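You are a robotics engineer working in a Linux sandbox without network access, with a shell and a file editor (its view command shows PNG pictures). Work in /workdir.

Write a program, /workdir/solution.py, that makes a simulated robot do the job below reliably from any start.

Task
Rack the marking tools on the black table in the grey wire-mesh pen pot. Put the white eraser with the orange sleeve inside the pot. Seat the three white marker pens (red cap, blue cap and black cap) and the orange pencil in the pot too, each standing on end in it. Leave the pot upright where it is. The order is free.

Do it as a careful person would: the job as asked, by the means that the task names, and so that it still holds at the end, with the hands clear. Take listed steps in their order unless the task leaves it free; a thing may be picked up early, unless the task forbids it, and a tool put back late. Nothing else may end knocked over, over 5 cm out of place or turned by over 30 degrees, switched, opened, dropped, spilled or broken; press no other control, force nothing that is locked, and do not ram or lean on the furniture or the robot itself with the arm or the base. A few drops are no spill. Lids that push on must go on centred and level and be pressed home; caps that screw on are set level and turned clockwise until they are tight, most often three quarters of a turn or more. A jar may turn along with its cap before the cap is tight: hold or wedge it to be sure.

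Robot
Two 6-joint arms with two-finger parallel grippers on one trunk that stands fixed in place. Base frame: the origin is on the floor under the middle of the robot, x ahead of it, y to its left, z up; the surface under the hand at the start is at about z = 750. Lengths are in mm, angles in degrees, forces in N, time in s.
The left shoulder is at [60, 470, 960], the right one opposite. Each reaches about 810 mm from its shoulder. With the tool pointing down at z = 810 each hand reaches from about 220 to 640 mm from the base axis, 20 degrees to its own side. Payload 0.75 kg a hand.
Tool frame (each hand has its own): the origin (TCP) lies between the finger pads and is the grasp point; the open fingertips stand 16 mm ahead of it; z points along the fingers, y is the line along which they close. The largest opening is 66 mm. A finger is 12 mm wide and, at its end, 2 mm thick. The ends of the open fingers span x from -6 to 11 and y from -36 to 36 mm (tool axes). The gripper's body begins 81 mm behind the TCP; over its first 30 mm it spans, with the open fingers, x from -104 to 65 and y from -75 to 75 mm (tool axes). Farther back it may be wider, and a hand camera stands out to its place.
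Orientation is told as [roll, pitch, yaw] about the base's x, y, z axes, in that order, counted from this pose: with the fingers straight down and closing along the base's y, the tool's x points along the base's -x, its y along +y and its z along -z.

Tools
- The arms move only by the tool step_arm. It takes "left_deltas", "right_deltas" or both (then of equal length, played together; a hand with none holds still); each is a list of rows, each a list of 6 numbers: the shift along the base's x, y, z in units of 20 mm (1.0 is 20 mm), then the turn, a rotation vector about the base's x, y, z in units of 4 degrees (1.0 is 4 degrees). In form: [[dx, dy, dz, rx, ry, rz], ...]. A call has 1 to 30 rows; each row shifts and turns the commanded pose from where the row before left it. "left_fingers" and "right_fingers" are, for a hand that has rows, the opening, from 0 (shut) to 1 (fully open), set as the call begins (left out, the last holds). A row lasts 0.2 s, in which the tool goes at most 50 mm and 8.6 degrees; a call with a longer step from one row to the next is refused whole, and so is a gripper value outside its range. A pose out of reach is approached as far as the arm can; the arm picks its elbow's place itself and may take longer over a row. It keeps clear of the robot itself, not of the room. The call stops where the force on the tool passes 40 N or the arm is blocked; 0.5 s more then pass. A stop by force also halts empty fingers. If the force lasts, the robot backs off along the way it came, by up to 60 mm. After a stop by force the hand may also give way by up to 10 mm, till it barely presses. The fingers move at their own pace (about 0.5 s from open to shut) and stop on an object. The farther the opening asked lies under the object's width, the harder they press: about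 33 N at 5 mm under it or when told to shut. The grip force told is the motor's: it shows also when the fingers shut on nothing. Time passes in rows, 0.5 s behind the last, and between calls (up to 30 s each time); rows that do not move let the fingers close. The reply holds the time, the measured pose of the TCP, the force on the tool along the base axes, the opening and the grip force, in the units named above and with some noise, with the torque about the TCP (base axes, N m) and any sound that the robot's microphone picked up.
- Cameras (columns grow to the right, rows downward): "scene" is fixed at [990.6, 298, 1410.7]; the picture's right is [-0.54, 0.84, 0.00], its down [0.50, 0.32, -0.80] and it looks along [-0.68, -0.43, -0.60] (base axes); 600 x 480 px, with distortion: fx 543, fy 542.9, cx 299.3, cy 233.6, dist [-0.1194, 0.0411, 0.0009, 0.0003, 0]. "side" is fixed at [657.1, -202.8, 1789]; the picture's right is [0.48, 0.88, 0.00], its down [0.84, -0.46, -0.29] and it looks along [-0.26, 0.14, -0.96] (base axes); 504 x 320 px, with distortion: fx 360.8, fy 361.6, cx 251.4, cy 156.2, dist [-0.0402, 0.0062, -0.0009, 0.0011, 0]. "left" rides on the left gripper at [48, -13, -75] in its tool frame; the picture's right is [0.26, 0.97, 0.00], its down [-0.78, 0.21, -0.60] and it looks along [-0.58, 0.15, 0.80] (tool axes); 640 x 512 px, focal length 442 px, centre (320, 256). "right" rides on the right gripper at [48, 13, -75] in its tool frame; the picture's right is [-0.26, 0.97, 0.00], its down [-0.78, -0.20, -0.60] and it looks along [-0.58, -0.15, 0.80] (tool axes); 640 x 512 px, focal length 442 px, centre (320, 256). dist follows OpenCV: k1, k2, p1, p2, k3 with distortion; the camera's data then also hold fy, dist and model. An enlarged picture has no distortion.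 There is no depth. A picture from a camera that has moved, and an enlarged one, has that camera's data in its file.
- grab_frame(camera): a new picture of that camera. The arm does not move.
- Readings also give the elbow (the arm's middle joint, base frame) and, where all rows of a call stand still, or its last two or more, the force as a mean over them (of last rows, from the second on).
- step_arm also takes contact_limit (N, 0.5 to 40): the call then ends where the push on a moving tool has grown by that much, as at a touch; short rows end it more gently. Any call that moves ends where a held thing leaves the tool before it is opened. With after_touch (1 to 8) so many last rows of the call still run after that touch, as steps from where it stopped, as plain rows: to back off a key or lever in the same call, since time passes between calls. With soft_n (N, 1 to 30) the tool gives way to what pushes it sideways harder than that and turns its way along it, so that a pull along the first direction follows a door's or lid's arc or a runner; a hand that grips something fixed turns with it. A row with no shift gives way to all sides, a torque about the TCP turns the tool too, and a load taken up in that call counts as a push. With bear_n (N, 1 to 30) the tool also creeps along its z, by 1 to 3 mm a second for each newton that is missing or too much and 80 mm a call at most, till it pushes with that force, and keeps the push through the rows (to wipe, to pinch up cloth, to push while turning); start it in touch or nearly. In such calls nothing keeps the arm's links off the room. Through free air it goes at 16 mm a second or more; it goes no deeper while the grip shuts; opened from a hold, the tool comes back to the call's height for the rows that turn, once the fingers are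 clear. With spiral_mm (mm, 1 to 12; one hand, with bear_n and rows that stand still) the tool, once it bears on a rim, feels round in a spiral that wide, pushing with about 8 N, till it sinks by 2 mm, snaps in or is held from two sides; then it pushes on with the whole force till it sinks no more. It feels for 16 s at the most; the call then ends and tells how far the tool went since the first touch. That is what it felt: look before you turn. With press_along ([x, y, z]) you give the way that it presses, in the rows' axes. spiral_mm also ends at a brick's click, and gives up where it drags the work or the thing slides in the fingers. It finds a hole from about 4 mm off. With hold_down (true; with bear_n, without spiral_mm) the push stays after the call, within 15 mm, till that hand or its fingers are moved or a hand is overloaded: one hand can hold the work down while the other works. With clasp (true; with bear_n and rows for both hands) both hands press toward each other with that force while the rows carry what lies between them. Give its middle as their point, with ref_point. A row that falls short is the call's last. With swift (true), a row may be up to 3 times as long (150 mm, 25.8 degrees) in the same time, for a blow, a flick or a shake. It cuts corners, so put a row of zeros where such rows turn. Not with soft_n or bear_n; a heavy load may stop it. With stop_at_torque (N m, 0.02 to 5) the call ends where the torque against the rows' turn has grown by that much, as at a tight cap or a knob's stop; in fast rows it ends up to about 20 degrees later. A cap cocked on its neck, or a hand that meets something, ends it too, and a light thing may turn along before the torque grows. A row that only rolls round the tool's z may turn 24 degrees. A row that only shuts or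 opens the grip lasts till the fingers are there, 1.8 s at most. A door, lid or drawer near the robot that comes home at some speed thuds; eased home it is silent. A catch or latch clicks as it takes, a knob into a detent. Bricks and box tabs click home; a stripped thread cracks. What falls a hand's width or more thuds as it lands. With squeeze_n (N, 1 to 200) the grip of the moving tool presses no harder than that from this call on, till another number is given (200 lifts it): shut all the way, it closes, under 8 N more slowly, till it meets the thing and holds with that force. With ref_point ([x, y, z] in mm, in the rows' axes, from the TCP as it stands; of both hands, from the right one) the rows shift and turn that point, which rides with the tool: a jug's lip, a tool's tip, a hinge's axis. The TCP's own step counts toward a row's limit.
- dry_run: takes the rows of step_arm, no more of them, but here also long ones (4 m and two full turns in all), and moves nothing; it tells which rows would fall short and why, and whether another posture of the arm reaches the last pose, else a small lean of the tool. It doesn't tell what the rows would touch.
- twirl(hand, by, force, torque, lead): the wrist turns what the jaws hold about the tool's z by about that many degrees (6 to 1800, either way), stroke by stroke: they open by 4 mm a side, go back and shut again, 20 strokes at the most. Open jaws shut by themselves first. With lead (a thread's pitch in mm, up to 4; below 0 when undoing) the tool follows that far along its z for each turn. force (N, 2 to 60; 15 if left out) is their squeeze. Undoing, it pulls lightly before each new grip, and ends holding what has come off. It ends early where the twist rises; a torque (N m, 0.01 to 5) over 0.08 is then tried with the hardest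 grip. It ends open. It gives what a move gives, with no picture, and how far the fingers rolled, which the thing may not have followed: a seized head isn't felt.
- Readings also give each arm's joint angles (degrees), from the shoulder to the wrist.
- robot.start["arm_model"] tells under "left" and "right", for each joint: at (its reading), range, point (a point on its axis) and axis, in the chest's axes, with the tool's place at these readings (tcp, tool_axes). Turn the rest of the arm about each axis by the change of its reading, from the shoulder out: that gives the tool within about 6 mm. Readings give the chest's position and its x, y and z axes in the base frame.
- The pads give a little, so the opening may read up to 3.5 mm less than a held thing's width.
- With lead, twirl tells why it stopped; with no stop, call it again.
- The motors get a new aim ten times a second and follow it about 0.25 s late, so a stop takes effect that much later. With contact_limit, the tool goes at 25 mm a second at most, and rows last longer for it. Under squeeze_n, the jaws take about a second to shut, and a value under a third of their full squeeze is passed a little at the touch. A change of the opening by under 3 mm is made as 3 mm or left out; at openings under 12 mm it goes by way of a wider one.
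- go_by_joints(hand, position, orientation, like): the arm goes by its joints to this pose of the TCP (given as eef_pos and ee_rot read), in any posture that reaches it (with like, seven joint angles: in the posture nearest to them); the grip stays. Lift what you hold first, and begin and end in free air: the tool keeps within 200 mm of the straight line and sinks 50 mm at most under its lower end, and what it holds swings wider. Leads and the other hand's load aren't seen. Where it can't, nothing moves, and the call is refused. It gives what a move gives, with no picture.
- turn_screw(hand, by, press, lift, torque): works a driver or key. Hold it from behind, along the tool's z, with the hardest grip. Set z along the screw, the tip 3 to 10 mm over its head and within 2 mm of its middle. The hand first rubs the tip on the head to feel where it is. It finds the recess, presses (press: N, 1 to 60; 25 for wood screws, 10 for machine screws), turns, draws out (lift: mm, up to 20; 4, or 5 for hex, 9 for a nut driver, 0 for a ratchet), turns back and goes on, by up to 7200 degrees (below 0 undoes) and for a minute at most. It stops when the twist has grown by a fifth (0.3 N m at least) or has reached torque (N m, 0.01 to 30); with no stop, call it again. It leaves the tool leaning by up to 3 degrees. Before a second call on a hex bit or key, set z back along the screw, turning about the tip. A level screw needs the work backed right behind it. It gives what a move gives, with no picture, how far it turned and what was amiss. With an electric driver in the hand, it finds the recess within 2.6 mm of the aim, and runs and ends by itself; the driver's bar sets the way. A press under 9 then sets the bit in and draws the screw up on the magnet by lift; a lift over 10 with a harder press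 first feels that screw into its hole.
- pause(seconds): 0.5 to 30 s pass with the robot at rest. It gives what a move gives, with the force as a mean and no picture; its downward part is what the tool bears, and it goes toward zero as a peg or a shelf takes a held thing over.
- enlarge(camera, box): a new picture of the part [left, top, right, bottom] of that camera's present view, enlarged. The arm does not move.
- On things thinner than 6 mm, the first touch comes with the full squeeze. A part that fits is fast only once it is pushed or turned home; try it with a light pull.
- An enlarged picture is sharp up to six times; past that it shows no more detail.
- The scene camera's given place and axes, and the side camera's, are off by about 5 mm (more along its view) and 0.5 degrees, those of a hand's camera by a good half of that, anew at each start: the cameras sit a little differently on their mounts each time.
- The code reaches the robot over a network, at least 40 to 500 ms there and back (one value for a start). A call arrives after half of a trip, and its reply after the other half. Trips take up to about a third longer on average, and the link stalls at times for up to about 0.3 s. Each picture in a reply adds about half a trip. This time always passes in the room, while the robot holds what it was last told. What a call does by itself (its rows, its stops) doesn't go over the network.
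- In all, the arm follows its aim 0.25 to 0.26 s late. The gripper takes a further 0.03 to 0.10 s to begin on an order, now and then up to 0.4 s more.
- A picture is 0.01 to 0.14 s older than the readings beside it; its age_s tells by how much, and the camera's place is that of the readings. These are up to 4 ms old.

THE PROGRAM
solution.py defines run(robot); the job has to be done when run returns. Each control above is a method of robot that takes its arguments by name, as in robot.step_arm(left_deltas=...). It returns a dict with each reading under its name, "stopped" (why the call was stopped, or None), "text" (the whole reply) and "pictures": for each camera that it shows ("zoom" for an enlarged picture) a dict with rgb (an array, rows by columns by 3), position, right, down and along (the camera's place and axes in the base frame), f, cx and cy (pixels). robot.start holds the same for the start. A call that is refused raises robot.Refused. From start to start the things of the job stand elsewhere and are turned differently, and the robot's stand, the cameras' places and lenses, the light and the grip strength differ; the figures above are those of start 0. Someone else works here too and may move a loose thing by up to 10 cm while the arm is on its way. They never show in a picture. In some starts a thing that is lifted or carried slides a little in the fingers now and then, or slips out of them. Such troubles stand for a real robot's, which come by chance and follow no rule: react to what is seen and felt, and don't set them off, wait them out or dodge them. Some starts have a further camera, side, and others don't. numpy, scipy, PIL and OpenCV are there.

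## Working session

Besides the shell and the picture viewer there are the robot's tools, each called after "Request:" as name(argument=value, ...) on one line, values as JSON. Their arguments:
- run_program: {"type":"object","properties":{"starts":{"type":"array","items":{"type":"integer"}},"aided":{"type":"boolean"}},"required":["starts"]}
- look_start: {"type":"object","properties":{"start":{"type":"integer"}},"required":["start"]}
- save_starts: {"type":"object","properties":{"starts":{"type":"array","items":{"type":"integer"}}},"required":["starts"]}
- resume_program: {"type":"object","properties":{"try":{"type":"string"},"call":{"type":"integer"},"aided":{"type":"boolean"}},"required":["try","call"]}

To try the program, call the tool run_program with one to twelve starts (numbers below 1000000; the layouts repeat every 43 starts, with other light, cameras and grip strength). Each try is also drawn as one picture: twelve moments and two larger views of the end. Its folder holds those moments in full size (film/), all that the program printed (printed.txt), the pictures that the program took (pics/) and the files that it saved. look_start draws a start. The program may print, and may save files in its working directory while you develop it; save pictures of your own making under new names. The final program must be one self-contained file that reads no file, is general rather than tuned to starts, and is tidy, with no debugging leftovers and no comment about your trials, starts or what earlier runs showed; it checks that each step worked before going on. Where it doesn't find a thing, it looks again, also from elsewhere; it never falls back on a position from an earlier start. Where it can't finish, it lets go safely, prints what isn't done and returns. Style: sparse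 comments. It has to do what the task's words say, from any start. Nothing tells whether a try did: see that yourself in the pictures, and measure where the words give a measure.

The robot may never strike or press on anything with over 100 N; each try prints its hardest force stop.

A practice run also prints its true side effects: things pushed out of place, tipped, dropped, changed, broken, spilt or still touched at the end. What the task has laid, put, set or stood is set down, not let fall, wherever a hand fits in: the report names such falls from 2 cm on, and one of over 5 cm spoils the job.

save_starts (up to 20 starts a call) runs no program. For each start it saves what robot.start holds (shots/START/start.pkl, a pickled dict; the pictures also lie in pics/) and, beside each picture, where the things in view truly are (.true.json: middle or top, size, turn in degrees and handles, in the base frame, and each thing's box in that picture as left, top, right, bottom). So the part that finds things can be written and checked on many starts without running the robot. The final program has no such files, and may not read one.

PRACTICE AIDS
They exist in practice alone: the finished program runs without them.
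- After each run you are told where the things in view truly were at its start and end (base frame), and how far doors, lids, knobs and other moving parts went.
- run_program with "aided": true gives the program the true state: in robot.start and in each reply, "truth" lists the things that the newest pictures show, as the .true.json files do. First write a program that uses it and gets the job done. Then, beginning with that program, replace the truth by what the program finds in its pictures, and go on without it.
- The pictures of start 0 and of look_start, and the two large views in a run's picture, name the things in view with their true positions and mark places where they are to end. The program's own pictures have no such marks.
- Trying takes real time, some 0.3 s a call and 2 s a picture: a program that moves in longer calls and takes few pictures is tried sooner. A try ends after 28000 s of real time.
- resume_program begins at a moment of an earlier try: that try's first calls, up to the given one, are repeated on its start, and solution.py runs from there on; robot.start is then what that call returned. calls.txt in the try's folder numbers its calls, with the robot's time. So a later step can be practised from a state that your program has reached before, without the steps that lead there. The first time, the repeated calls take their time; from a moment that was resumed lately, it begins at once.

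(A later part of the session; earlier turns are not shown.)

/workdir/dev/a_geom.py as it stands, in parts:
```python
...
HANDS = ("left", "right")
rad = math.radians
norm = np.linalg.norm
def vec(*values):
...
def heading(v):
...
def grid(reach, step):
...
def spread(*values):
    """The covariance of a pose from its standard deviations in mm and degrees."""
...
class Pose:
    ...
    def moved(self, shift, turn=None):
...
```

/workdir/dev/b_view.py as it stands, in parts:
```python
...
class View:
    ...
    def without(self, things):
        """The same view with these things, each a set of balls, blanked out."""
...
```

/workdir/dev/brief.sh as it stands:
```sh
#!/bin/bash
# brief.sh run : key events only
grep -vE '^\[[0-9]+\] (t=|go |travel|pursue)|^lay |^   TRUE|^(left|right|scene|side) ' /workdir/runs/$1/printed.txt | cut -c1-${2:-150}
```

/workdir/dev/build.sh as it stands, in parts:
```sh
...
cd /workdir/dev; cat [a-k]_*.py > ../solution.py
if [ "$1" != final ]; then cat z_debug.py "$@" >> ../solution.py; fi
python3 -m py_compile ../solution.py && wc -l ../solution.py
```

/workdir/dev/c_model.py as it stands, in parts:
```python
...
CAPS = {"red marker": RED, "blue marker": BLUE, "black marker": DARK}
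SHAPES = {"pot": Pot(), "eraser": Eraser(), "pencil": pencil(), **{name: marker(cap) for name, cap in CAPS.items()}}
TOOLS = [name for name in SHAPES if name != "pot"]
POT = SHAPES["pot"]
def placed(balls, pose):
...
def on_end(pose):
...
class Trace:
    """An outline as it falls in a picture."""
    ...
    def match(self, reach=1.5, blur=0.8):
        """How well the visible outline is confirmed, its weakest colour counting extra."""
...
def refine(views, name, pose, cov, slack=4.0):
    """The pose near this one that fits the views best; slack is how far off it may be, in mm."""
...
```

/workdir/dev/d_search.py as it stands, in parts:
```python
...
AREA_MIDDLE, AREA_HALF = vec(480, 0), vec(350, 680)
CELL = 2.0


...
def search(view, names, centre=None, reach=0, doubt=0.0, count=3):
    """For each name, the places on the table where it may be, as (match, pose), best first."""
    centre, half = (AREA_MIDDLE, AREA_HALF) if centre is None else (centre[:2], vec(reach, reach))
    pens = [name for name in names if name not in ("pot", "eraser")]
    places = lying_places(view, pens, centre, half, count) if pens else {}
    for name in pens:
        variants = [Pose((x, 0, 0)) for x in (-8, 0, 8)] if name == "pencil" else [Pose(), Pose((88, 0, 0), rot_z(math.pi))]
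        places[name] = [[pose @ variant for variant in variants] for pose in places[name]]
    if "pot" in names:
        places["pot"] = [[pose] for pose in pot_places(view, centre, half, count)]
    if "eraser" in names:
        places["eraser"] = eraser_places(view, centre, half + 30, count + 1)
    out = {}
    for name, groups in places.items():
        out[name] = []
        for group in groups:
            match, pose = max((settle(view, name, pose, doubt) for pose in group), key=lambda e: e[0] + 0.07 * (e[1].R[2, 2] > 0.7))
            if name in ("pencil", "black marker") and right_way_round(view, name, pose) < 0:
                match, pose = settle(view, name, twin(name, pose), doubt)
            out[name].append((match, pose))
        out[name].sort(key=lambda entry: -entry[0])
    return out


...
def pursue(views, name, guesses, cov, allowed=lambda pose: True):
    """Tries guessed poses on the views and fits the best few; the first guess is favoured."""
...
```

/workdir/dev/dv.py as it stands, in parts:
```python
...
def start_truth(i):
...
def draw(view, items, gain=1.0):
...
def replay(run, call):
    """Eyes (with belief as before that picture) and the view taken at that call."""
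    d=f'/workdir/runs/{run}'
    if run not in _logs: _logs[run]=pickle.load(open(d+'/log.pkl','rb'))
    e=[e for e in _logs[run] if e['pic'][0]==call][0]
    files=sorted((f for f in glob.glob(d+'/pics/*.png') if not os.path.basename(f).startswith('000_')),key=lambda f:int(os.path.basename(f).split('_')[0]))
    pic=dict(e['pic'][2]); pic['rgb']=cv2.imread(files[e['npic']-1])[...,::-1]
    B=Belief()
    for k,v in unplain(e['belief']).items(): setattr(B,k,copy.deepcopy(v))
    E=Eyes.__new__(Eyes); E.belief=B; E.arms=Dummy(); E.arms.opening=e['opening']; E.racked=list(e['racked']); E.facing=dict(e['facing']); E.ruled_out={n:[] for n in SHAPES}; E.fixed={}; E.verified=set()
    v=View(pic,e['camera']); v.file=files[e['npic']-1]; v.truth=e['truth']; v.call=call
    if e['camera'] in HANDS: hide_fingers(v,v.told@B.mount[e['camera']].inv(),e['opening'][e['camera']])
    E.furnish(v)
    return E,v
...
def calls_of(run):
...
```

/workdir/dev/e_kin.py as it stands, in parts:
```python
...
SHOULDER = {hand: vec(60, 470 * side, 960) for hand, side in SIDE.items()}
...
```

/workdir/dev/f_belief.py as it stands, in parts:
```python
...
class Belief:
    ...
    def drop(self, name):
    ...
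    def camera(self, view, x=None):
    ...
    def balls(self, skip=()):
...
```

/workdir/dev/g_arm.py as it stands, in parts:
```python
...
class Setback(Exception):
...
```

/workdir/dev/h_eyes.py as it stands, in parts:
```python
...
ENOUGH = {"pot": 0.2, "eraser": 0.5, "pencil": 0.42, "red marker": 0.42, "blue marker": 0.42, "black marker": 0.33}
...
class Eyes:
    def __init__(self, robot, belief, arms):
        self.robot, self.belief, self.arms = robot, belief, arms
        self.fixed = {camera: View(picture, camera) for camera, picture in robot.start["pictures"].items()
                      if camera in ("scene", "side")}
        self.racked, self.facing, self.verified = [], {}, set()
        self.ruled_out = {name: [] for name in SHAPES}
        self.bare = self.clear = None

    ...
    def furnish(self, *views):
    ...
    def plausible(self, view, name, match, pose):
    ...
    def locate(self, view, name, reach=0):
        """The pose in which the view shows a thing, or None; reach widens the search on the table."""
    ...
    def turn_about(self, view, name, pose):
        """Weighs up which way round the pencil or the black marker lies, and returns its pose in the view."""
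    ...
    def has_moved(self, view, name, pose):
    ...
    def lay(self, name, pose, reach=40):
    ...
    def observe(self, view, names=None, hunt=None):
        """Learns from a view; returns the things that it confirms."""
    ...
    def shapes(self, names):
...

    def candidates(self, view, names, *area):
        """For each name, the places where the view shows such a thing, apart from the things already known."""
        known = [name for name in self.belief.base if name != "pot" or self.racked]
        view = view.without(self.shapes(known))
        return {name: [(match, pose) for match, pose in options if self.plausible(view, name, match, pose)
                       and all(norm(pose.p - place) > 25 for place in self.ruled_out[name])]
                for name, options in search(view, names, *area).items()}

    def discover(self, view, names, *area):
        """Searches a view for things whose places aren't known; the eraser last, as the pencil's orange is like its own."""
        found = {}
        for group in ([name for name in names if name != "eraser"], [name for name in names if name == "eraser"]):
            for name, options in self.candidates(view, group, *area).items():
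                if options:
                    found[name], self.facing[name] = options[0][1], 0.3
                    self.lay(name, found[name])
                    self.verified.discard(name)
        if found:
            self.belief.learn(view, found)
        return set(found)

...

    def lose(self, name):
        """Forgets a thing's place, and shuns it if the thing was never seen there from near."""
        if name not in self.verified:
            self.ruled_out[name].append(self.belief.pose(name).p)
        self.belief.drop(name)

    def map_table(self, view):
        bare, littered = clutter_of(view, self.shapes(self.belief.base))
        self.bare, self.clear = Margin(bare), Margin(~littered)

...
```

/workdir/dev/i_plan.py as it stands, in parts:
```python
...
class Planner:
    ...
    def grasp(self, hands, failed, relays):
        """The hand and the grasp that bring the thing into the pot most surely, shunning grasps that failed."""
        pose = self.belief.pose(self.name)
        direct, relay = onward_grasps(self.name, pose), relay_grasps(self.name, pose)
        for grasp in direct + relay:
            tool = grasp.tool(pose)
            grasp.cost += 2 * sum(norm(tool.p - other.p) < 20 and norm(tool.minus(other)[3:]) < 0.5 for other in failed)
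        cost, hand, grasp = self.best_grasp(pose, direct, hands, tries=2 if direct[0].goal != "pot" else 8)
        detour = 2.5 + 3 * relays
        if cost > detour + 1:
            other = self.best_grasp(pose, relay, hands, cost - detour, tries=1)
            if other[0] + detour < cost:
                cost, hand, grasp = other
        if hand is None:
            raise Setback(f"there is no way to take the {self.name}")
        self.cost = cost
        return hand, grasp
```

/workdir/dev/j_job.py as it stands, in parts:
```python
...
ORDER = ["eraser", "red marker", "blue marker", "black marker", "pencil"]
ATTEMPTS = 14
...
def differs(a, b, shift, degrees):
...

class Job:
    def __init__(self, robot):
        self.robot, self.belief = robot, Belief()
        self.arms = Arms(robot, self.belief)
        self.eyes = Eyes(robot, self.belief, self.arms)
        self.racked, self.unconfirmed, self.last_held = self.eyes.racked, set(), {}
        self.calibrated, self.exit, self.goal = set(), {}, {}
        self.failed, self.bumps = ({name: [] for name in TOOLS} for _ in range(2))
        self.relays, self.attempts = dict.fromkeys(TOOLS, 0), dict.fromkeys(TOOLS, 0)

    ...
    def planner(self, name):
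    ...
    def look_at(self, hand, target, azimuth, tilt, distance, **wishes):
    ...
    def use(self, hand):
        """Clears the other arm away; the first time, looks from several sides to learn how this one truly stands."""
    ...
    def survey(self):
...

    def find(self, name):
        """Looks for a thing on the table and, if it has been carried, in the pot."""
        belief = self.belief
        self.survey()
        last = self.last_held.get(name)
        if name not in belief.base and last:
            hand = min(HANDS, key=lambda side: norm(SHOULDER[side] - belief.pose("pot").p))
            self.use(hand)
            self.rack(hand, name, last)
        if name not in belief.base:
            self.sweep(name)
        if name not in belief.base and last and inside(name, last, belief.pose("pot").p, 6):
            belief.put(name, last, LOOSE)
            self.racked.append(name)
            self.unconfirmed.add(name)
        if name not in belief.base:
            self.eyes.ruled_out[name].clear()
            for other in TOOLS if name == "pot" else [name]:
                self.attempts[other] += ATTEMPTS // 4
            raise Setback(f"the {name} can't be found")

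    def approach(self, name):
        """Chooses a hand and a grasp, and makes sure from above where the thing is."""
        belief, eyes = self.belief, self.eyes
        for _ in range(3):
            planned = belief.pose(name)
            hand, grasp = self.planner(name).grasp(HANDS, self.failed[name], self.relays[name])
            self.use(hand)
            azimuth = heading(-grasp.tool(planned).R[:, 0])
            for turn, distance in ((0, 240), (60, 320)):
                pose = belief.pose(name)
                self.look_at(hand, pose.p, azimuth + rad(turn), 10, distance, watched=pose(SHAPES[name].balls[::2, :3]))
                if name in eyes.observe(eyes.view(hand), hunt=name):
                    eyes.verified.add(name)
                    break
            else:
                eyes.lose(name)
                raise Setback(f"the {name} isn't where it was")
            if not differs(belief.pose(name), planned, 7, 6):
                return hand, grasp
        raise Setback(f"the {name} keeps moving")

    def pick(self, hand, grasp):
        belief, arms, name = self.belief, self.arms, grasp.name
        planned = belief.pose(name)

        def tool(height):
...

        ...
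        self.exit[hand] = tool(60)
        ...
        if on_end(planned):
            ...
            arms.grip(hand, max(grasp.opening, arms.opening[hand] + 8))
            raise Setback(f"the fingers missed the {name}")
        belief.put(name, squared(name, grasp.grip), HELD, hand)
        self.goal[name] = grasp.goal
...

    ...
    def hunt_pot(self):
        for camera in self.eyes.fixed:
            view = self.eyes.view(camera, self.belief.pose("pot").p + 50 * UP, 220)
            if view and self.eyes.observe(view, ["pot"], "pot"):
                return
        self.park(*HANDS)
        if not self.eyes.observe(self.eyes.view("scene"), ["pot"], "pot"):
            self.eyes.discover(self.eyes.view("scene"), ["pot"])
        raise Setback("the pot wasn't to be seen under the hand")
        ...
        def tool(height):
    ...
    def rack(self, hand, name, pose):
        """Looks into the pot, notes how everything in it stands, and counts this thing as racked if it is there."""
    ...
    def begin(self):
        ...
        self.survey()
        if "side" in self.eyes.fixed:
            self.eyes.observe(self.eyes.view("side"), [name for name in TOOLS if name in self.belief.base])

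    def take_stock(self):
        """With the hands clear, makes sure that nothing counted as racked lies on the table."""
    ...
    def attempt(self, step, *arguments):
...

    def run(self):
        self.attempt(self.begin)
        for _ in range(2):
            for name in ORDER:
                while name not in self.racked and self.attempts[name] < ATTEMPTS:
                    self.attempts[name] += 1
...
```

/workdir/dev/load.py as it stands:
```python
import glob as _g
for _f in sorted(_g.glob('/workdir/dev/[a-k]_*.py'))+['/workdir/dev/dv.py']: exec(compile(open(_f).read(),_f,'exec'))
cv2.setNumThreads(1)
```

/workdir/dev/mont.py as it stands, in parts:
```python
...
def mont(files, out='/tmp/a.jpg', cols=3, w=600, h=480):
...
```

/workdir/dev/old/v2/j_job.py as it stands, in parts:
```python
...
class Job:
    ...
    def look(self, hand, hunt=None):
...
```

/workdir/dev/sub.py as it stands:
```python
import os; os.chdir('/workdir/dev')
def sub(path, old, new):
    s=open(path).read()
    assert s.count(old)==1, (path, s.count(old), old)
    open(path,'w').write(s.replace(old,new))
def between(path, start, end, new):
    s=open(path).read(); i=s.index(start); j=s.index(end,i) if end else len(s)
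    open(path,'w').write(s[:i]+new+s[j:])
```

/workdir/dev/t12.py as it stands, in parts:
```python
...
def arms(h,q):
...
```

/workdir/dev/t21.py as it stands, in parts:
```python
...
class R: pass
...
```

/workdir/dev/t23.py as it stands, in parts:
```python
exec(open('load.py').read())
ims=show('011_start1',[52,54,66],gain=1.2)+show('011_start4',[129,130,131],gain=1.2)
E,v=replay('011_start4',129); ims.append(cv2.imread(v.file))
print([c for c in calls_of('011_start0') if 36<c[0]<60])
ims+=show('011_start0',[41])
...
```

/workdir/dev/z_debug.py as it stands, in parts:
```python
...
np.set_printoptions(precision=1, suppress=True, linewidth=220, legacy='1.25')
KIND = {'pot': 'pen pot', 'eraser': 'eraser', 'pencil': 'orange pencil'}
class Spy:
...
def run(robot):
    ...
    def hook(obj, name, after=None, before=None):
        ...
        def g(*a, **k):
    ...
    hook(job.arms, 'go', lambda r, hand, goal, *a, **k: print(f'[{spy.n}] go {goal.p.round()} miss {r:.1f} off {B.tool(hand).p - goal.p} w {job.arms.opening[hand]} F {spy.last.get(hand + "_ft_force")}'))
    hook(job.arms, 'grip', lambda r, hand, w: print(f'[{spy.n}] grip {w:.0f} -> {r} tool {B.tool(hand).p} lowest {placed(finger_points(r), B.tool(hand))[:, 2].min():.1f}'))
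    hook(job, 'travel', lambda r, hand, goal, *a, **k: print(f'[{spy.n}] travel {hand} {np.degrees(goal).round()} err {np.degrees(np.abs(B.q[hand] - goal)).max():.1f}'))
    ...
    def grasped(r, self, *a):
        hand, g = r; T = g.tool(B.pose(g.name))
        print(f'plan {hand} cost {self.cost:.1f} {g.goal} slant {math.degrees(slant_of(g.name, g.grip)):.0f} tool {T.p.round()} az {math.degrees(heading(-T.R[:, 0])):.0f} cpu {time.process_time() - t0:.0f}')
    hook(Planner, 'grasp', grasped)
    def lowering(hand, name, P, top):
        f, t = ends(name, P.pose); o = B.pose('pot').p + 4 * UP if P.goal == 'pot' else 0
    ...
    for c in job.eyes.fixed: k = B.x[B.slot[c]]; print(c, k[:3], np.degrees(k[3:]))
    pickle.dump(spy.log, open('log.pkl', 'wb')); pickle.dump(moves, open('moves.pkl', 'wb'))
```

```bash
cd /workdir/dev && python3 - <<'E'
from sub import *
between('h_eyes.py', "        fixed_in_place = self.belief.holder", "        if not options or options[0][0] < ENOUGH", '''        fixed_in_place, options = self.belief.holder[name] or name in self.racked, []
        leeway = 2 * cov + spread(1, 1, 0.5, 0.3, 0.3, 0.5)
        if fixed_in_place or sigma < 8:
            pose = refine([view], name, expected, leeway, 2 * sigma + 2)
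            options.append((Trace(view, name, pose).match(), pose))
        if fixed_in_place:
            return options[0][1] if options[0][0] > 0.33 else None
        if on_end(expected):
            if not options or options[0][0] < 0.35:
                shifts = sorted(grid(min(3 * sigma + 6, 45), 3), key=norm)
                options = [pursue([view], name, [expected.moved((*shift, 0)) for shift in shifts], spread(3, 3, 2, 1, 1, 4))]
            if options[0][0] > (0.35 if sigma < 8 else 0.45):
                return options[0][1]
''')
between('h_eyes.py', "    def observe(self", "        if not found or belief.learn", '''    def observe(self, view, names=None, hunt=None):
        """Learns from a view and returns the things that it confirms; the small eraser is sought once the others are known."""
        belief, found = self.belief, {}
        names = names or [name for name in belief.base if name not in self.racked]
        if "eraser" in names and len(names) > 1 and not belief.holder["eraser"]:
            return self.observe(view, [name for name in names if name != "eraser"], hunt) | self.observe(view, ["eraser"], hunt)
        self.furnish(view)
        for name in names:
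            pose = self.locate(view, name, 120 if name == hunt else 0)
            if pose is None:
                continue
            if not belief.holder[name] and name not in self.racked:
                if name in ("pencil", "black marker"):
                    pose = self.turn_about(view, name, pose)
                if self.has_moved(view, name, pose):
                    self.lay(name, pose)
            found[name] = pose
''')
E
cat > t26.py <<'E'
exec(open('load.py').read())
run='011_start1'
for c in (52,):
    E,v=replay(run,c); B=E.belief
    t0=time.time(); P=E.locate(v,'eraser'); print(P and (P.p,on_end(P),Trace(v,'eraser',P).match()), time.time()-t0)
    print(E.observe(v), B.pose('eraser').p, on_end(B.pose('eraser')))
    print(c, v.camera, B.pose('eraser').p, on_end(B.pose('eraser')), [ (t['centre'],t['yaw'],t['tilt']) for t in v.truth if t['name']=='eraser'])
for run,c in (('011_start0',41),('011_start1',73)):
    E,v=replay(run,c); B=E.belief; B.drop('eraser')
    print(run, c, v.camera, E.discover(v,['eraser']), 'eraser' in B.base and (B.pose('eraser').p, on_end(B.pose('eraser')), Trace(v,'eraser',B.pose('eraser')).match()), [ (t['centre'],t['yaw'],t['tilt']) for t in v.truth if t['name']=='eraser'])
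for i in range(8):
    run=f'011_start{i}'
    for c,cam in calls_of(run):
        if cam!='scene': continue
        E,v=replay(run,c)
        if v.rgb.shape[:2]==(480,600) and v.dist is not None and E.racked:
            print(run,c,len(E.racked),{n:[(round(m,2),P.p.round()) for m,P in o] for n,o in E.candidates(v,E.racked).items() if o})
E
python3 t26.py
```

```text
(array([496.9, -15.5, 781.3]), np.True_, np.float64(0.7122856070547872)) 0.35012030601501465
{'pot', 'red marker', 'eraser'} [482.1 -30.9 781. ] True
52 left [482.1 -30.9 781. ] True [([485.0, -32.0, 781.0], 105.0, 90)]
011_start0 41 scene {'eraser'} (array([ 659.8, -119.4,  756. ]), np.False_, np.float64(0.7882681614160538)) [([664.0, -118.0, 756.0], -120.0, 180)]
011_start1 73 scene set() False [([485.0, -32.0, 781.0], 105.0, 90)]
011_start0 398 1 {}
011_start0 418 1 {}
011_start0 591 4 {}
011_start0 592 3 {}
011_start0 600 3 {'black marker': [(np.float64(0.34), array([ 360., -303.,  759.]))]}
011_start0 606 4 {}
011_start1 503 4 {'black marker': [(np.float64(0.46), array([170., 117., 759.])), (np.float64(0.35), array([ 166., -124.,  759.]))]}
011_start1 504 4 {'black marker': [(np.float64(0.36), array([ 165., -124.,  759.])), (np.float64(0.35), array([170., 112., 759.]))]}
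011_start2 411 5 {'black marker': [(np.float64(0.41), array([374., 191., 759.]))]}
011_start2 412 4 {}
011_start2 420 4 {}
011_start2 428 4 {}
011_start2 434 5 {'black marker': [(np.float64(0.41), array([374., 191., 759.]))]}
011_start3 181 1 {}
011_start3 243 2 {}
011_start3 406 4 {'black marker': [(np.float64(0.54), array([622., 623., 759.]))]}
011_start3 491 5 {'black marker': [(np.float64(0.42), array([385., 181., 759.]))]}
011_start3 492 4 {'black marker': [(np.float64(0.49), array([177.,  51., 759.]))]}
011_start3 500 4 {'black marker': [(np.float64(0.45), array([384., 179., 759.])), (np.float64(0.39), array([286., -41., 759.]))]}
011_start3 510 5 {'black marker': [(np.float64(0.54), array([622., 622., 759.]))]}
011_start4 456 5 {}
011_start5 322 5 {'black marker': [(np.float64(0.39), array([388., 131., 759.])), (np.float64(0.36), array([ 288., -366.,  759.]))]}
011_start6 347 3 {}
011_start6 474 5 {'black marker': [(np.float64(0.44), array([379., 142., 759.]))]}
011_start6 475 4 {'black marker': [(np.float64(0.43), array([379., 141., 759.]))]}
011_start6 483 4 {'black marker': [(np.float64(0.43), array([379., 142., 759.]))]}
011_start6 491 4 {'black marker': [(np.float64(0.45), array([379., 142., 759.]))]}
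011_start6 497 5 {'black marker': [(np.float64(0.44), array([379., 142., 759.]))]}
011_start7 400 5 {'black marker': [(np.float64(0.54), array([ 760., -664.,  759.])), (np.float64(0.47), array([ 681., -568.,  759.])), (np.float64(0.47), array([ 692., -563.,  759.]))], 'pencil': [(np.float64(0.96), array([375., 218., 754.]))]}
011_start7 401 3 {}
011_start7 489 4 {}
```

```bash
cd /workdir/dev && cat > t27.py <<'E'
exec(open('load.py').read())
ims=[]
for run,c in (('011_start1',503),('011_start2',411),('011_start3',406),('011_start6',474),('011_start7',400)):
    E,v=replay(run,c)
    o=E.candidates(v,['black marker'])['black marker']
    im=draw(v,[('black marker',P) for m,P in o],1.3); ims.append(im)
E,v=replay('011_start1',73); E.belief.drop('eraser')
print(list(E.belief.base), [(m,P.p,on_end(P)) for m,P in search(v,['eraser'])['eraser']])
ims.append(draw(v,[('eraser',P) for m,P in search(v,['eraser'])['eraser']],1.3))
mont(ims,3,600)
E
cat mont.py; python3 t27.py
```

```text
import sys, glob, cv2, numpy as np, os
def mont(files, out='/tmp/a.jpg', cols=3, w=600, h=480):
    ims=[]
    for f in files:
        i=cv2.imread(f) if isinstance(f,str) else f
        i=cv2.resize(i,(w,h),interpolation=cv2.INTER_AREA)
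        if isinstance(f,str): cv2.putText(i,os.path.basename(f)[:-4],(4,16),0,0.55,(0,255,255),1)
        ims.append(i)
    while len(ims)%cols: ims.append(np.zeros((h,w,3),np.uint8))
    cv2.imwrite(out,np.vstack([np.hstack(ims[j:j+cols]) for j in range(0,len(ims),cols)]),[1,90])
if __name__=='__main__':
    mont(sys.argv[3:],cols=int(sys.argv[1]),w=int(sys.argv[2]),h=int(int(sys.argv[2])*0.8))
['pencil', 'red marker', 'blue marker', 'black marker', 'pot'] [(np.float64(0.45922124869988434), array([473.5, -32.7, 781. ]), np.True_), (np.float64(0.290957895084033), array([244.8, -48.3, 756. ]), np.False_), (np.float64(0.2626409555497847), array([248.3, -30.1, 756. ]), np.False_), (np.float64(0.25644763771869133), array([264.5,  22.6, 761. ]), np.False_)]Traceback (most recent call last):
  File "/workdir/dev/t27.py", line 10, in <module>
    mont(ims,3,600)
    ~~~~^^^^^^^^^^^
  File "/workdir/dev/mont.py", line 10, in mont
    cv2.imwrite(out,np.vstack([np.hstack(ims[j:j+cols]) for j in range(0,len(ims),cols)]),[1,90])
    ~~~~~~~~~~~^^^^^^^^^^^^^^^^^^^^^^^^^^^^^^^^^^^^^^^^^^^^^^^^^^^^^^^^^^^^^^^^^^^^^^^^^^^^^^^^^^
cv2.error: OpenCV(4.12.0) :-1: error: (-5:Bad argument) in function 'imwrite'
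> Overload resolution failed:
>  - Expected 'filename' to be a str or path-like object
>  - Expected 'filename' to be a str or path-like object
```

View /tmp/a.jpg

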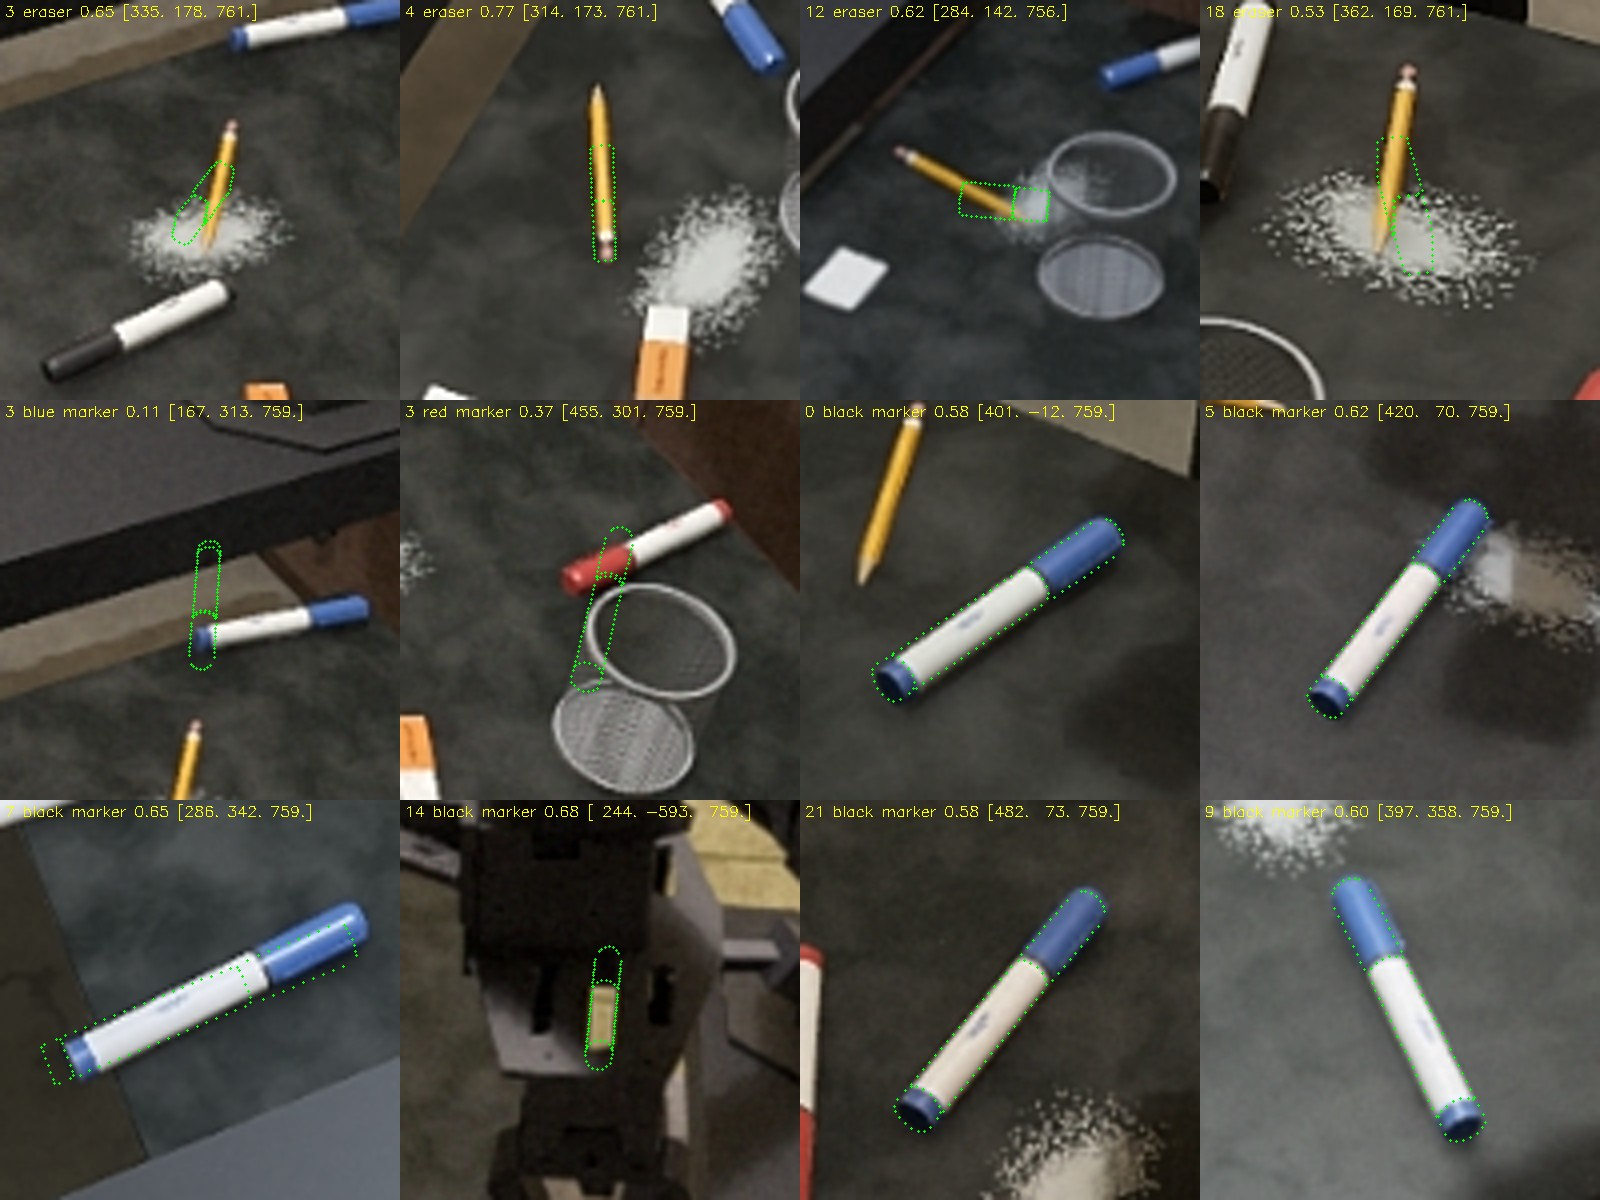

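```bash
cd /workdir/dev && sed -i 's/mont(ims,3,600)/mont(ims)/' t27.py && python3 t27.py >/dev/null
```

```text
(no output)
```

View /tmp/a.jpg

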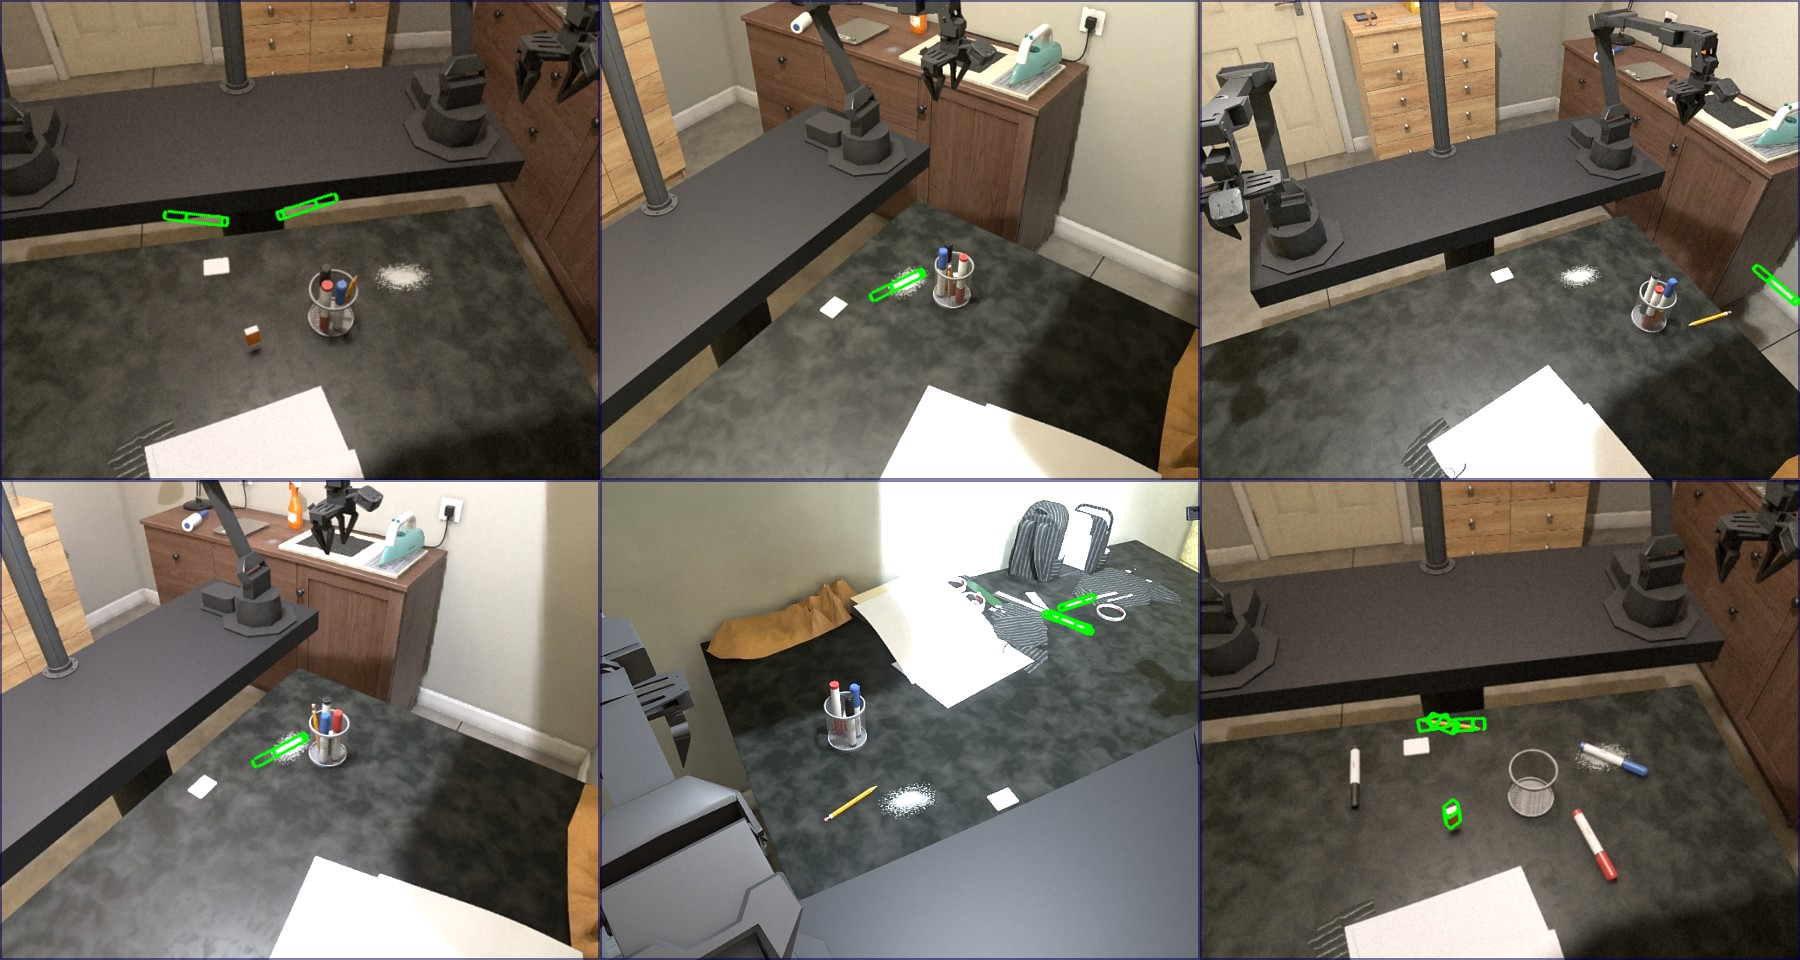

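```bash
cd /workdir/dev && cat > t28.py <<'E'
exec(open('load.py').read())
cam=sys.argv[1]
for i in range(int(sys.argv[2]),30,2):
    s,tr=start_truth(i); v=View(s['pictures'][cam],cam); t0=time.time()
    names=list(CAPS)+['pencil','eraser']
    line=f'{i:2d}'
    near=lambda n,P: norm(P.p-tr[n].p)<(35 if P.R[:,0]@tr[n].R[:,0]>0 else 70) and abs(P.R[:,0]@tr[n].R[:,0])>.95
    r=search(v,names); got={}
    for n in names:
        good=[(m,P) for m,P in r[n] if near(n,P)]; got[n]=good[0] if good else (0,tr[n])
    w=v.without([placed(SHAPES[n].balls,got[n][1]) for n in names]+[placed(POT.balls,tr['pot'])])
    r=search(w,names)
    for n in names:
        b=r[n][0] if r[n] else (0,tr[n])
        line+=f' | {n[:5]} {got[n][0]:.2f} {b[0]:.2f}'+(f' {b[1].p[:2].round()}' if b[0]>.35 else '')
    print(line,flush=True)
E
(python3 t28.py scene 0 > /tmp/o0 & python3 t28.py scene 1 > /tmp/o1; wait); sort -n /tmp/o0 /tmp/o1
```

```text
 0 | red m 0.92 0.00 | blue  0.86 0.24 | black 0.45 0.30 | penci 0.94 0.00 | erase 0.78 0.34
 1 | red m 0.92 0.11 | blue  0.78 0.15 | black 0.70 0.34 | penci 0.92 0.00 | erase 0.73 0.13
 2 | red m 0.91 0.00 | blue  0.78 0.00 | black 0.77 0.49 [390. 225.] | penci 0.94 0.00 | erase 0.82 0.27
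 3 | red m 0.92 0.18 | blue  0.00 0.91 [206. 354.] | black 0.69 0.52 [209. 409.] | penci 0.80 0.00 | erase 0.85 0.39 [193.   7.]
 4 | red m 0.94 0.00 | blue  0.93 0.15 | black 0.56 0.70 [ 146. -370.] | penci 0.92 0.00 | erase 0.76 0.33
 5 | red m 0.58 0.00 | blue  0.86 0.18 | black 0.45 0.39 [ 312. -357.] | penci 0.95 0.00 | erase 0.82 0.22
 6 | red m 0.91 0.21 | blue  0.87 0.15 | black 0.72 0.47 [380. 128.] | penci 0.85 0.00 | erase 0.87 0.36 [227. -36.]
 7 | red m 0.96 0.30 | blue  0.93 0.24 | black 0.67 0.55 [ 751. -661.] | penci 0.90 0.00 | erase 0.90 0.15
 8 | red m 0.89 0.00 | blue  0.83 0.05 | black 0.63 0.41 [825.  22.] | penci 0.90 0.00 | erase 0.82 0.20
 9 | red m 0.91 0.31 | blue  0.84 0.30 | black 0.61 0.52 [ 824. -585.] | penci 0.89 0.00 | erase 0.74 0.30
10 | red m 0.95 0.42 [176. 236.] | blue  0.80 0.20 | black 0.66 0.50 [ 171. -528.] | penci 0.78 0.00 | erase 0.65 0.26
11 | red m 0.94 0.34 | blue  0.86 0.21 | black 0.82 0.36 [160. 256.] | penci 0.91 0.00 | erase 0.82 0.21
12 | red m 0.90 0.33 | blue  0.90 0.23 | black 0.60 0.66 [ 159. -403.] | penci 0.78 0.37 [ 148. -322.] | erase 0.93 0.23
13 | red m 0.89 0.00 | blue  0.86 0.23 | black 0.76 0.48 [ 811. -677.] | penci 0.85 0.00 | erase 0.61 0.36 [227. 129.]
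14 | red m 0.93 0.20 | blue  0.85 0.23 | black 0.62 0.68 [ 244. -593.] | penci 0.88 0.18 | erase 0.72 0.56 [ 245. -584.]
15 | red m 0.91 0.17 | blue  0.81 0.00 | black 0.71 0.53 [180. 205.] | penci 0.90 0.00 | erase 0.74 0.28
16 | red m 0.93 0.06 | blue  0.64 0.00 | black 0.79 0.25 | penci 0.92 0.00 | erase 0.80 0.21
17 | red m 0.94 0.11 | blue  0.84 0.22 | black 0.75 0.34 | penci 0.92 0.00 | erase 0.87 0.24
18 | red m 0.68 0.00 | blue  0.91 0.02 | black 0.54 0.32 | penci 0.78 0.00 | erase 0.80 0.42 [ 168. -552.]
19 | red m 0.92 0.00 | blue  0.90 0.17 | black 0.79 0.35 [ 330. -313.] | penci 0.82 0.00 | erase 0.64 0.28
20 | red m 0.96 0.23 | blue  0.91 0.18 | black 0.55 0.53 [144. 163.] | penci 0.97 0.00 | erase 0.83 0.21
21 | red m 0.92 0.15 | blue  0.85 0.28 | black 0.48 0.55 [ 783. -533.] | penci 0.93 0.24 | erase 0.72 0.19
22 | red m 0.94 0.00 | blue  0.79 0.00 | black 0.68 0.59 [ 126. -654.] | penci 0.90 0.00 | erase 0.90 0.38 [  97. -693.]
23 | red m 0.94 0.00 | blue  0.83 0.09 | black 0.85 0.34 | penci 0.89 0.00 | erase 0.86 0.31
24 | red m 0.94 0.00 | blue  0.81 0.00 | black 0.83 0.49 [371. 245.] | penci 0.95 0.00 | erase 0.82 0.35 [210.  -5.]
25 | red m 0.90 0.00 | blue  0.81 0.00 | black 0.87 0.37 [366. 186.] | penci 0.91 0.00 | erase 0.93 0.24
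26 | red m 0.93 0.22 | blue  0.79 0.18 | black 0.69 0.47 [272. 457.] | penci 0.89 0.00 | erase 0.72 0.22
27 | red m 0.90 0.43 [161. 272.] | blue  0.73 0.20 | black 0.71 0.67 [ 166. -421.] | penci 0.92 0.00 | erase 0.80 0.29
28 | red m 0.91 0.07 | blue  0.55 0.08 | black 0.73 0.54 [ 677. -639.] | penci 0.89 0.00 | erase 0.79 0.27
29 | red m 0.91 0.00 | blue  0.93 0.00 | black 0.79 0.40 [384. 188.] | penci 0.68 0.00 | erase 0.85 0.32
```

```bash
cd /workdir/runs && python3 - <<'E'
import re,glob,collections,numpy as np
S=collections.defaultdict(list)
for f in glob.glob('01[01]_start*/printed.txt'):
    for l in open(f):
        m=re.match(r'\[\d+\] t=\d+ (\w+): (.*)',l)
        if not m: continue
        for part in m.group(2).split('; '):
            k=re.match(r'(\w{3})\[([^\]]*)\](.*)m(-?[\d.]+)',part)
            if k and np.linalg.norm(np.array(k.group(2).split(),float))<12 and 'az' not in k.group(3):
                S[k.group(1),'hand' if m.group(1) in('left','right') else m.group(1)].append(float(k.group(4)))
for k in sorted(S): print(k,len(S[k]),np.percentile(S[k],[0,2,10,25,50,90]).round(2))
E
cd ../dev; python3 - <<'E'
exec(open('load.py').read())
P=np.array([[p.p for n,p in sorted(start_truth(i)[1].items())] for i in range(30)])
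print(sorted(start_truth(0)[1])); print(P.min(0)[:,:2].T, P.max(0)[:,:2].T)
E
```

```text
('bla', 'hand') 155 [0.36 0.4  0.53 0.64 0.71 0.84]
('bla', 'scene') 83 [0.35 0.44 0.62 0.69 0.77 0.86]
('bla', 'side') 41 [0.56 0.61 0.65 0.74 0.79 0.88]
('blu', 'hand') 127 [0.17 0.5  0.58 0.73 0.79 0.88]
('blu', 'scene') 66 [0.41 0.46 0.61 0.75 0.84 0.87]
('blu', 'side') 45 [0.68 0.72 0.8  0.84 0.87 0.93]
('era', 'hand') 76 [0.21 0.44 0.51 0.64 0.72 0.81]
('era', 'scene') 14 [0.11 0.25 0.66 0.72 0.78 0.86]
('era', 'side') 10 [0.7  0.7  0.7  0.81 0.84 0.88]
('pen', 'hand') 218 [-0.32  0.24  0.53  0.65  0.8   0.93]
('pen', 'scene') 145 [0.2  0.27 0.52 0.76 0.89 0.95]
('pen', 'side') 76 [0.43 0.44 0.5  0.67 0.78 0.94]
('pot', 'hand') 380 [-0.13  0.14  0.29  0.38  0.49  0.63]
('pot', 'scene') 340 [0.17 0.34 0.46 0.52 0.58 0.68]
('pot', 'side') 289 [0.09 0.21 0.35 0.41 0.5  0.62]
('red', 'hand') 104 [0.35 0.48 0.63 0.73 0.84 0.93]
('red', 'scene') 31 [0.83 0.84 0.86 0.89 0.92 0.94]
('red', 'side') 23 [0.83 0.86 0.91 0.92 0.94 0.95]
['black marker', 'blue marker', 'eraser', 'pencil', 'pot', 'red marker']
[[ 270.  243.  367.  221.  398.  414.]
 [-428.  -57. -377. -264. -192.    7.]] [[588. 479. 593. 388. 630. 712.]
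 [ 87. 375. 165. 274. 266. 408.]]
```

```bash
cd /workdir/dev && python3 - <<'E'
from sub import *
sub('d_search.py', "CELL = 2.0\n", "HANDY_MIDDLE, HANDY_HALF = vec(465, 0), vec(255, 440)\nCELL = 2.0\n")
sub('d_search.py', "            out[name].append((match, pose))\n", """            remote = (np.abs(pose.p[:2] - HANDY_MIDDLE) - HANDY_HALF).max()
            out[name].append((match - np.clip(remote / 150, 0, 0.2), pose))
""")
between('h_eyes.py', "    def candidates(self", "    def discover(self", '''    def remember(self, view):
        self.backgrounds[view.camera] = view.without(self.shapes(self.belief.base))

    def mistaken(self, view, name, match, pose):
        """Whether a find has been ruled out, or was there already while the real thing lay elsewhere."""
        if any(norm(pose.p - place) < 25 for place in self.ruled_out[name]):
            return True
        background = self.backgrounds.get(view.camera)
        if not background or not self.sightings[name]:
            return False
        background.pose = self.belief.camera(background)
        return Trace(background, name, pose).match() > 0.6 * match

    def candidates(self, view, names, *area):
        """For each name, the places where the view shows such a thing, apart from the things already known."""
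        view = view.without(self.shapes(name for name in self.belief.base if name != "pot" or self.racked))
        return {name: [(match, pose) for match, pose in options
                       if self.plausible(view, name, match, pose) and not self.mistaken(view, name, match, pose)]
                for name, options in search(view, names, *area).items()}

''')
sub('h_eyes.py', "                    self.verified.discard(name)\n", "")
between('h_eyes.py', "    def lose(self", "    def map_table", '''    def lose(self, name):
        """Forgets a thing's place, and shuns it if the thing was never seen there from near."""
        place = self.belief.pose(name).p
        if all(norm(place - other) > 25 for other in self.sightings[name]):
            self.ruled_out[name].append(place)
        self.belief.drop(name)

''')
sub('h_eyes.py', """        self.racked, self.facing, self.verified = [], {}, set()
        self.ruled_out = {name: [] for name in SHAPES}
""", """        self.racked, self.facing, self.backgrounds = [], {}, {}
        self.ruled_out, self.sightings = ({name: [] for name in SHAPES} for _ in range(2))
""")
sub('dv.py', "E.verified=set()", "E.sightings={n:[] for n in SHAPES}; E.backgrounds={}")

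# planner returns no grasp instead of raising
between('i_plan.py', "        if hand is None:\n", None, '''        self.cost = cost
        return hand, grasp
''')
sub('i_plan.py', '''"""The hand and the grasp that bring the thing into the pot most surely, shunning grasps that failed."""''', '''"""The hand and the grasp, if any, that bring the thing into the pot most surely, shunning grasps that failed."""''')

between('j_job.py', "    def find(self", "        if name not in belief.base:\n            self.sweep", '''    def find(self, name):
        """Looks for a thing on the table and, if it left the fingers near the pot, in there."""
        belief = self.belief
        self.survey()
        last = self.last_held.get(name)
        if name not in belief.base and last and norm((last.p - belief.pose("pot").p)[:2]) < 200:
            hand = nearer_hand(belief.pose("pot").p)
            self.use(hand)
            self.rack(hand, name, last)
''')
sub('j_job.py', "class Job:", '''def nearer_hand(point):
    return min(HANDS, key=lambda hand: norm(SHOULDER[hand] - point))


class Job:''')
between('j_job.py', "    def approach(self", "    def pick(self", '''    def look_over(self, hand, name, azimuth):
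        """Makes sure from above where a thing lies."""
        belief, eyes = self.belief, self.eyes
        self.use(hand)
        for turn, distance in ((0, 240), (60, 320)):
            pose = belief.pose(name)
            self.look_at(hand, pose.p, azimuth + rad(turn), 10, distance, watched=pose(SHAPES[name].balls[::2, :3]))
            if name in eyes.observe(eyes.view(hand), hunt=name):
                eyes.sightings[name].append(belief.pose(name).p)
                return
        eyes.lose(name)
        raise Setback(f"the {name} isn't where it was")

    def approach(self, name):
        """Chooses a hand and a grasp that still fit after a near look."""
        for _ in range(4):
            planned = self.belief.pose(name)
            hand, grasp = self.planner(name).grasp(HANDS, self.failed[name], self.relays[name])
            hand = hand or nearer_hand(planned.p)
            self.look_over(hand, name, heading(-grasp.tool(planned).R[:, 0] if grasp else planned.p - SHOULDER[hand]))
            if not differs(self.belief.pose(name), planned, 7, 6):
                if grasp:
                    return hand, grasp
                self.put_off[name] += 1
                raise Setback(f"there is no way to take the {name} now")
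        raise Setback(f"the {name} keeps moving")

''')
sub('j_job.py', "self.relays, self.attempts = dict.fromkeys(TOOLS, 0), dict.fromkeys(TOOLS, 0)", "self.relays, self.attempts, self.put_off = (dict.fromkeys(TOOLS, 0) for _ in range(3))")
sub('j_job.py', '''            raise Setback(f"the fingers missed the {name}")
''', '''            if sum(norm(other.p - planned.p) < 90 for other in self.failed[name]) >= 3:
                self.failed[name].clear()
                self.eyes.sightings[name].clear()
                self.eyes.lose(name)
            raise Setback(f"the fingers missed the {name}")
''')
between('j_job.py', '        if "side" in self.eyes.fixed:', "    def take_stock", '''        for camera in self.eyes.fixed:
            view = self.eyes.view(camera)
            if camera == "side":
                self.eyes.observe(view, [name for name in TOOLS if name in self.belief.base])
            self.eyes.remember(view)

''')
between('j_job.py', "    def run(self):", "        for name in ORDER:\n            if name not in self.racked:", '''    def next_thing(self):
        left = [name for name in ORDER if name not in self.racked and self.attempts[name] < ATTEMPTS]
        return min(left, key=lambda name: (not self.belief.holder.get(name), self.put_off[name]), default=None)

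    def run(self):
        self.attempt(self.begin)
        while self.next_thing():
            name = self.next_thing()
            self.attempts[name] += 1
            if not self.attempt(self.advance, name):
                self.attempt(self.recover)
            if self.belief.holder.get(name) and self.attempts[name] >= ATTEMPTS:
                self.attempt(self.let_go, self.belief.holder[name], name)
            if not self.next_thing():
                self.attempt(self.take_stock)
''')

# debug output to a file
sub('z_debug.py', "KIND = {", '''import builtins, io
OUT = io.StringIO()
def print(*a): builtins.print(*a, file=OUT)
KIND = {''')
sub('z_debug.py', "        hand, g = r; T = g.tool(B.pose(g.name))\n", "        hand, g = r\n        if not g: return print('plan none')\n        T = g.tool(B.pose(g.name))\n")
sub('z_debug.py', "    pickle.dump(spy.log,", '''    open('dbg.txt', 'w').write(OUT.getvalue())
    builtins.print(' | '.join(l[:70] for l in OUT.getvalue().split('\\n') if l.startswith(('the ', 'there ', 'something', 'Not ', 'The ', 'Traceback', 'cpu')) or 'TEXT' in l)[-700:])
    pickle.dump(spy.log,''')
sub('z_debug.py', "    hook(job.arms, 'grip',", "    hook(job.arms, 'touch_down', lambda r, hand, goal: print(f'[{spy.n}] touch {r:.1f} Fz {job.arms.borne[hand]}'))\n    hook(job.arms, 'grip',")
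sub('brief.sh', 'printed.txt', 'dbg.txt')
E
./build.sh; grep -n "def grasp" -A22 i_plan.py | tail -12; cat t21.py
```

```text
2124 ../solution.py
346-        direct, relay = onward_grasps(self.name, pose), relay_grasps(self.name, pose)
347-        for grasp in direct + relay:
348-            tool = grasp.tool(pose)
349-            grasp.cost += 2 * sum(norm(tool.p - other.p) < 20 and norm(tool.minus(other)[3:]) < 0.5 for other in failed)
350-        cost, hand, grasp = self.best_grasp(pose, direct, hands, tries=2 if direct[0].goal != "pot" else 8)
351-        detour = 2.5 + 3 * relays
352-        if cost > detour + 1:
353-            other = self.best_grasp(pose, relay, hands, cost - detour, tries=1)
354-            if other[0] + detour < cost:
355-                cost, hand, grasp = other
356-        self.cost = cost
357-        return hand, grasp
exec(open('load.py').read())
class R: pass
def sim(i):
    s,tr=start_truth(i); r=R(); r.start=s; B=Belief(); A=Arms(r,B); E=Eyes(r,B,A)
    for n,P in tr.items(): E.lay(n,P)
    v=View(s['pictures']['scene'],'scene')
    bare,litter=clutter_of(v,[placed(SHAPES[n].balls,B.pose(n)) for n in B.base]); E.bare,E.clear=Margin(bare),Margin(~litter)
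    racked=E.racked; print(i,'pot',tr['pot'].p[:2])
    for n in ['eraser','red marker','blue marker','black marker','pencil']:
        line=f'   {n[:5]:5}'
        for step in range(4):
            t0=time.time(); pl=Planner(E,n,[])
            try: h,g=pl.grasp(HANDS,[],step)
            except Setback as e: line+=' FAIL'; B.drop(n); break
            grip=squared(n,g.grip); P=pl.placing(h,grip,g.goal); T=P.tool(grip)
            line+=f' | {h[0]} {pl.cost:.1f} sl{math.degrees(slant_of(n,grip)):.0f} {g.goal} {P.cost:.1f}'
            if g.goal=='pot':
                f,t=ends(n,P.pose); pot=B.pose('pot').p
                line+=f' foot {(f-pot-4*UP).round()} top {(t-pot)[:2].round()} az {math.degrees(heading(T.R[:,2])):.0f} fg {pl.room.gap(placed(finger_points(grip_width(n,grip)+(5 if n=="eraser" else 8)),T)):.1f} gap {pl.room.gap(placed(SHAPES[n].balls,P.pose),table=False):.1f} {time.time()-t0:.0f}s'
                B.put(n,P.pose.moved(-UP*(f[2]-FLOOR)),HELD); racked.append(n); break
            line+=f' {P.pose.p[:2].round()} {time.time()-t0:.0f}s'; E.lay(n,P.pose)
        print(line,flush=True)
for i in map(int,sys.argv[1:]): sim(i)
```

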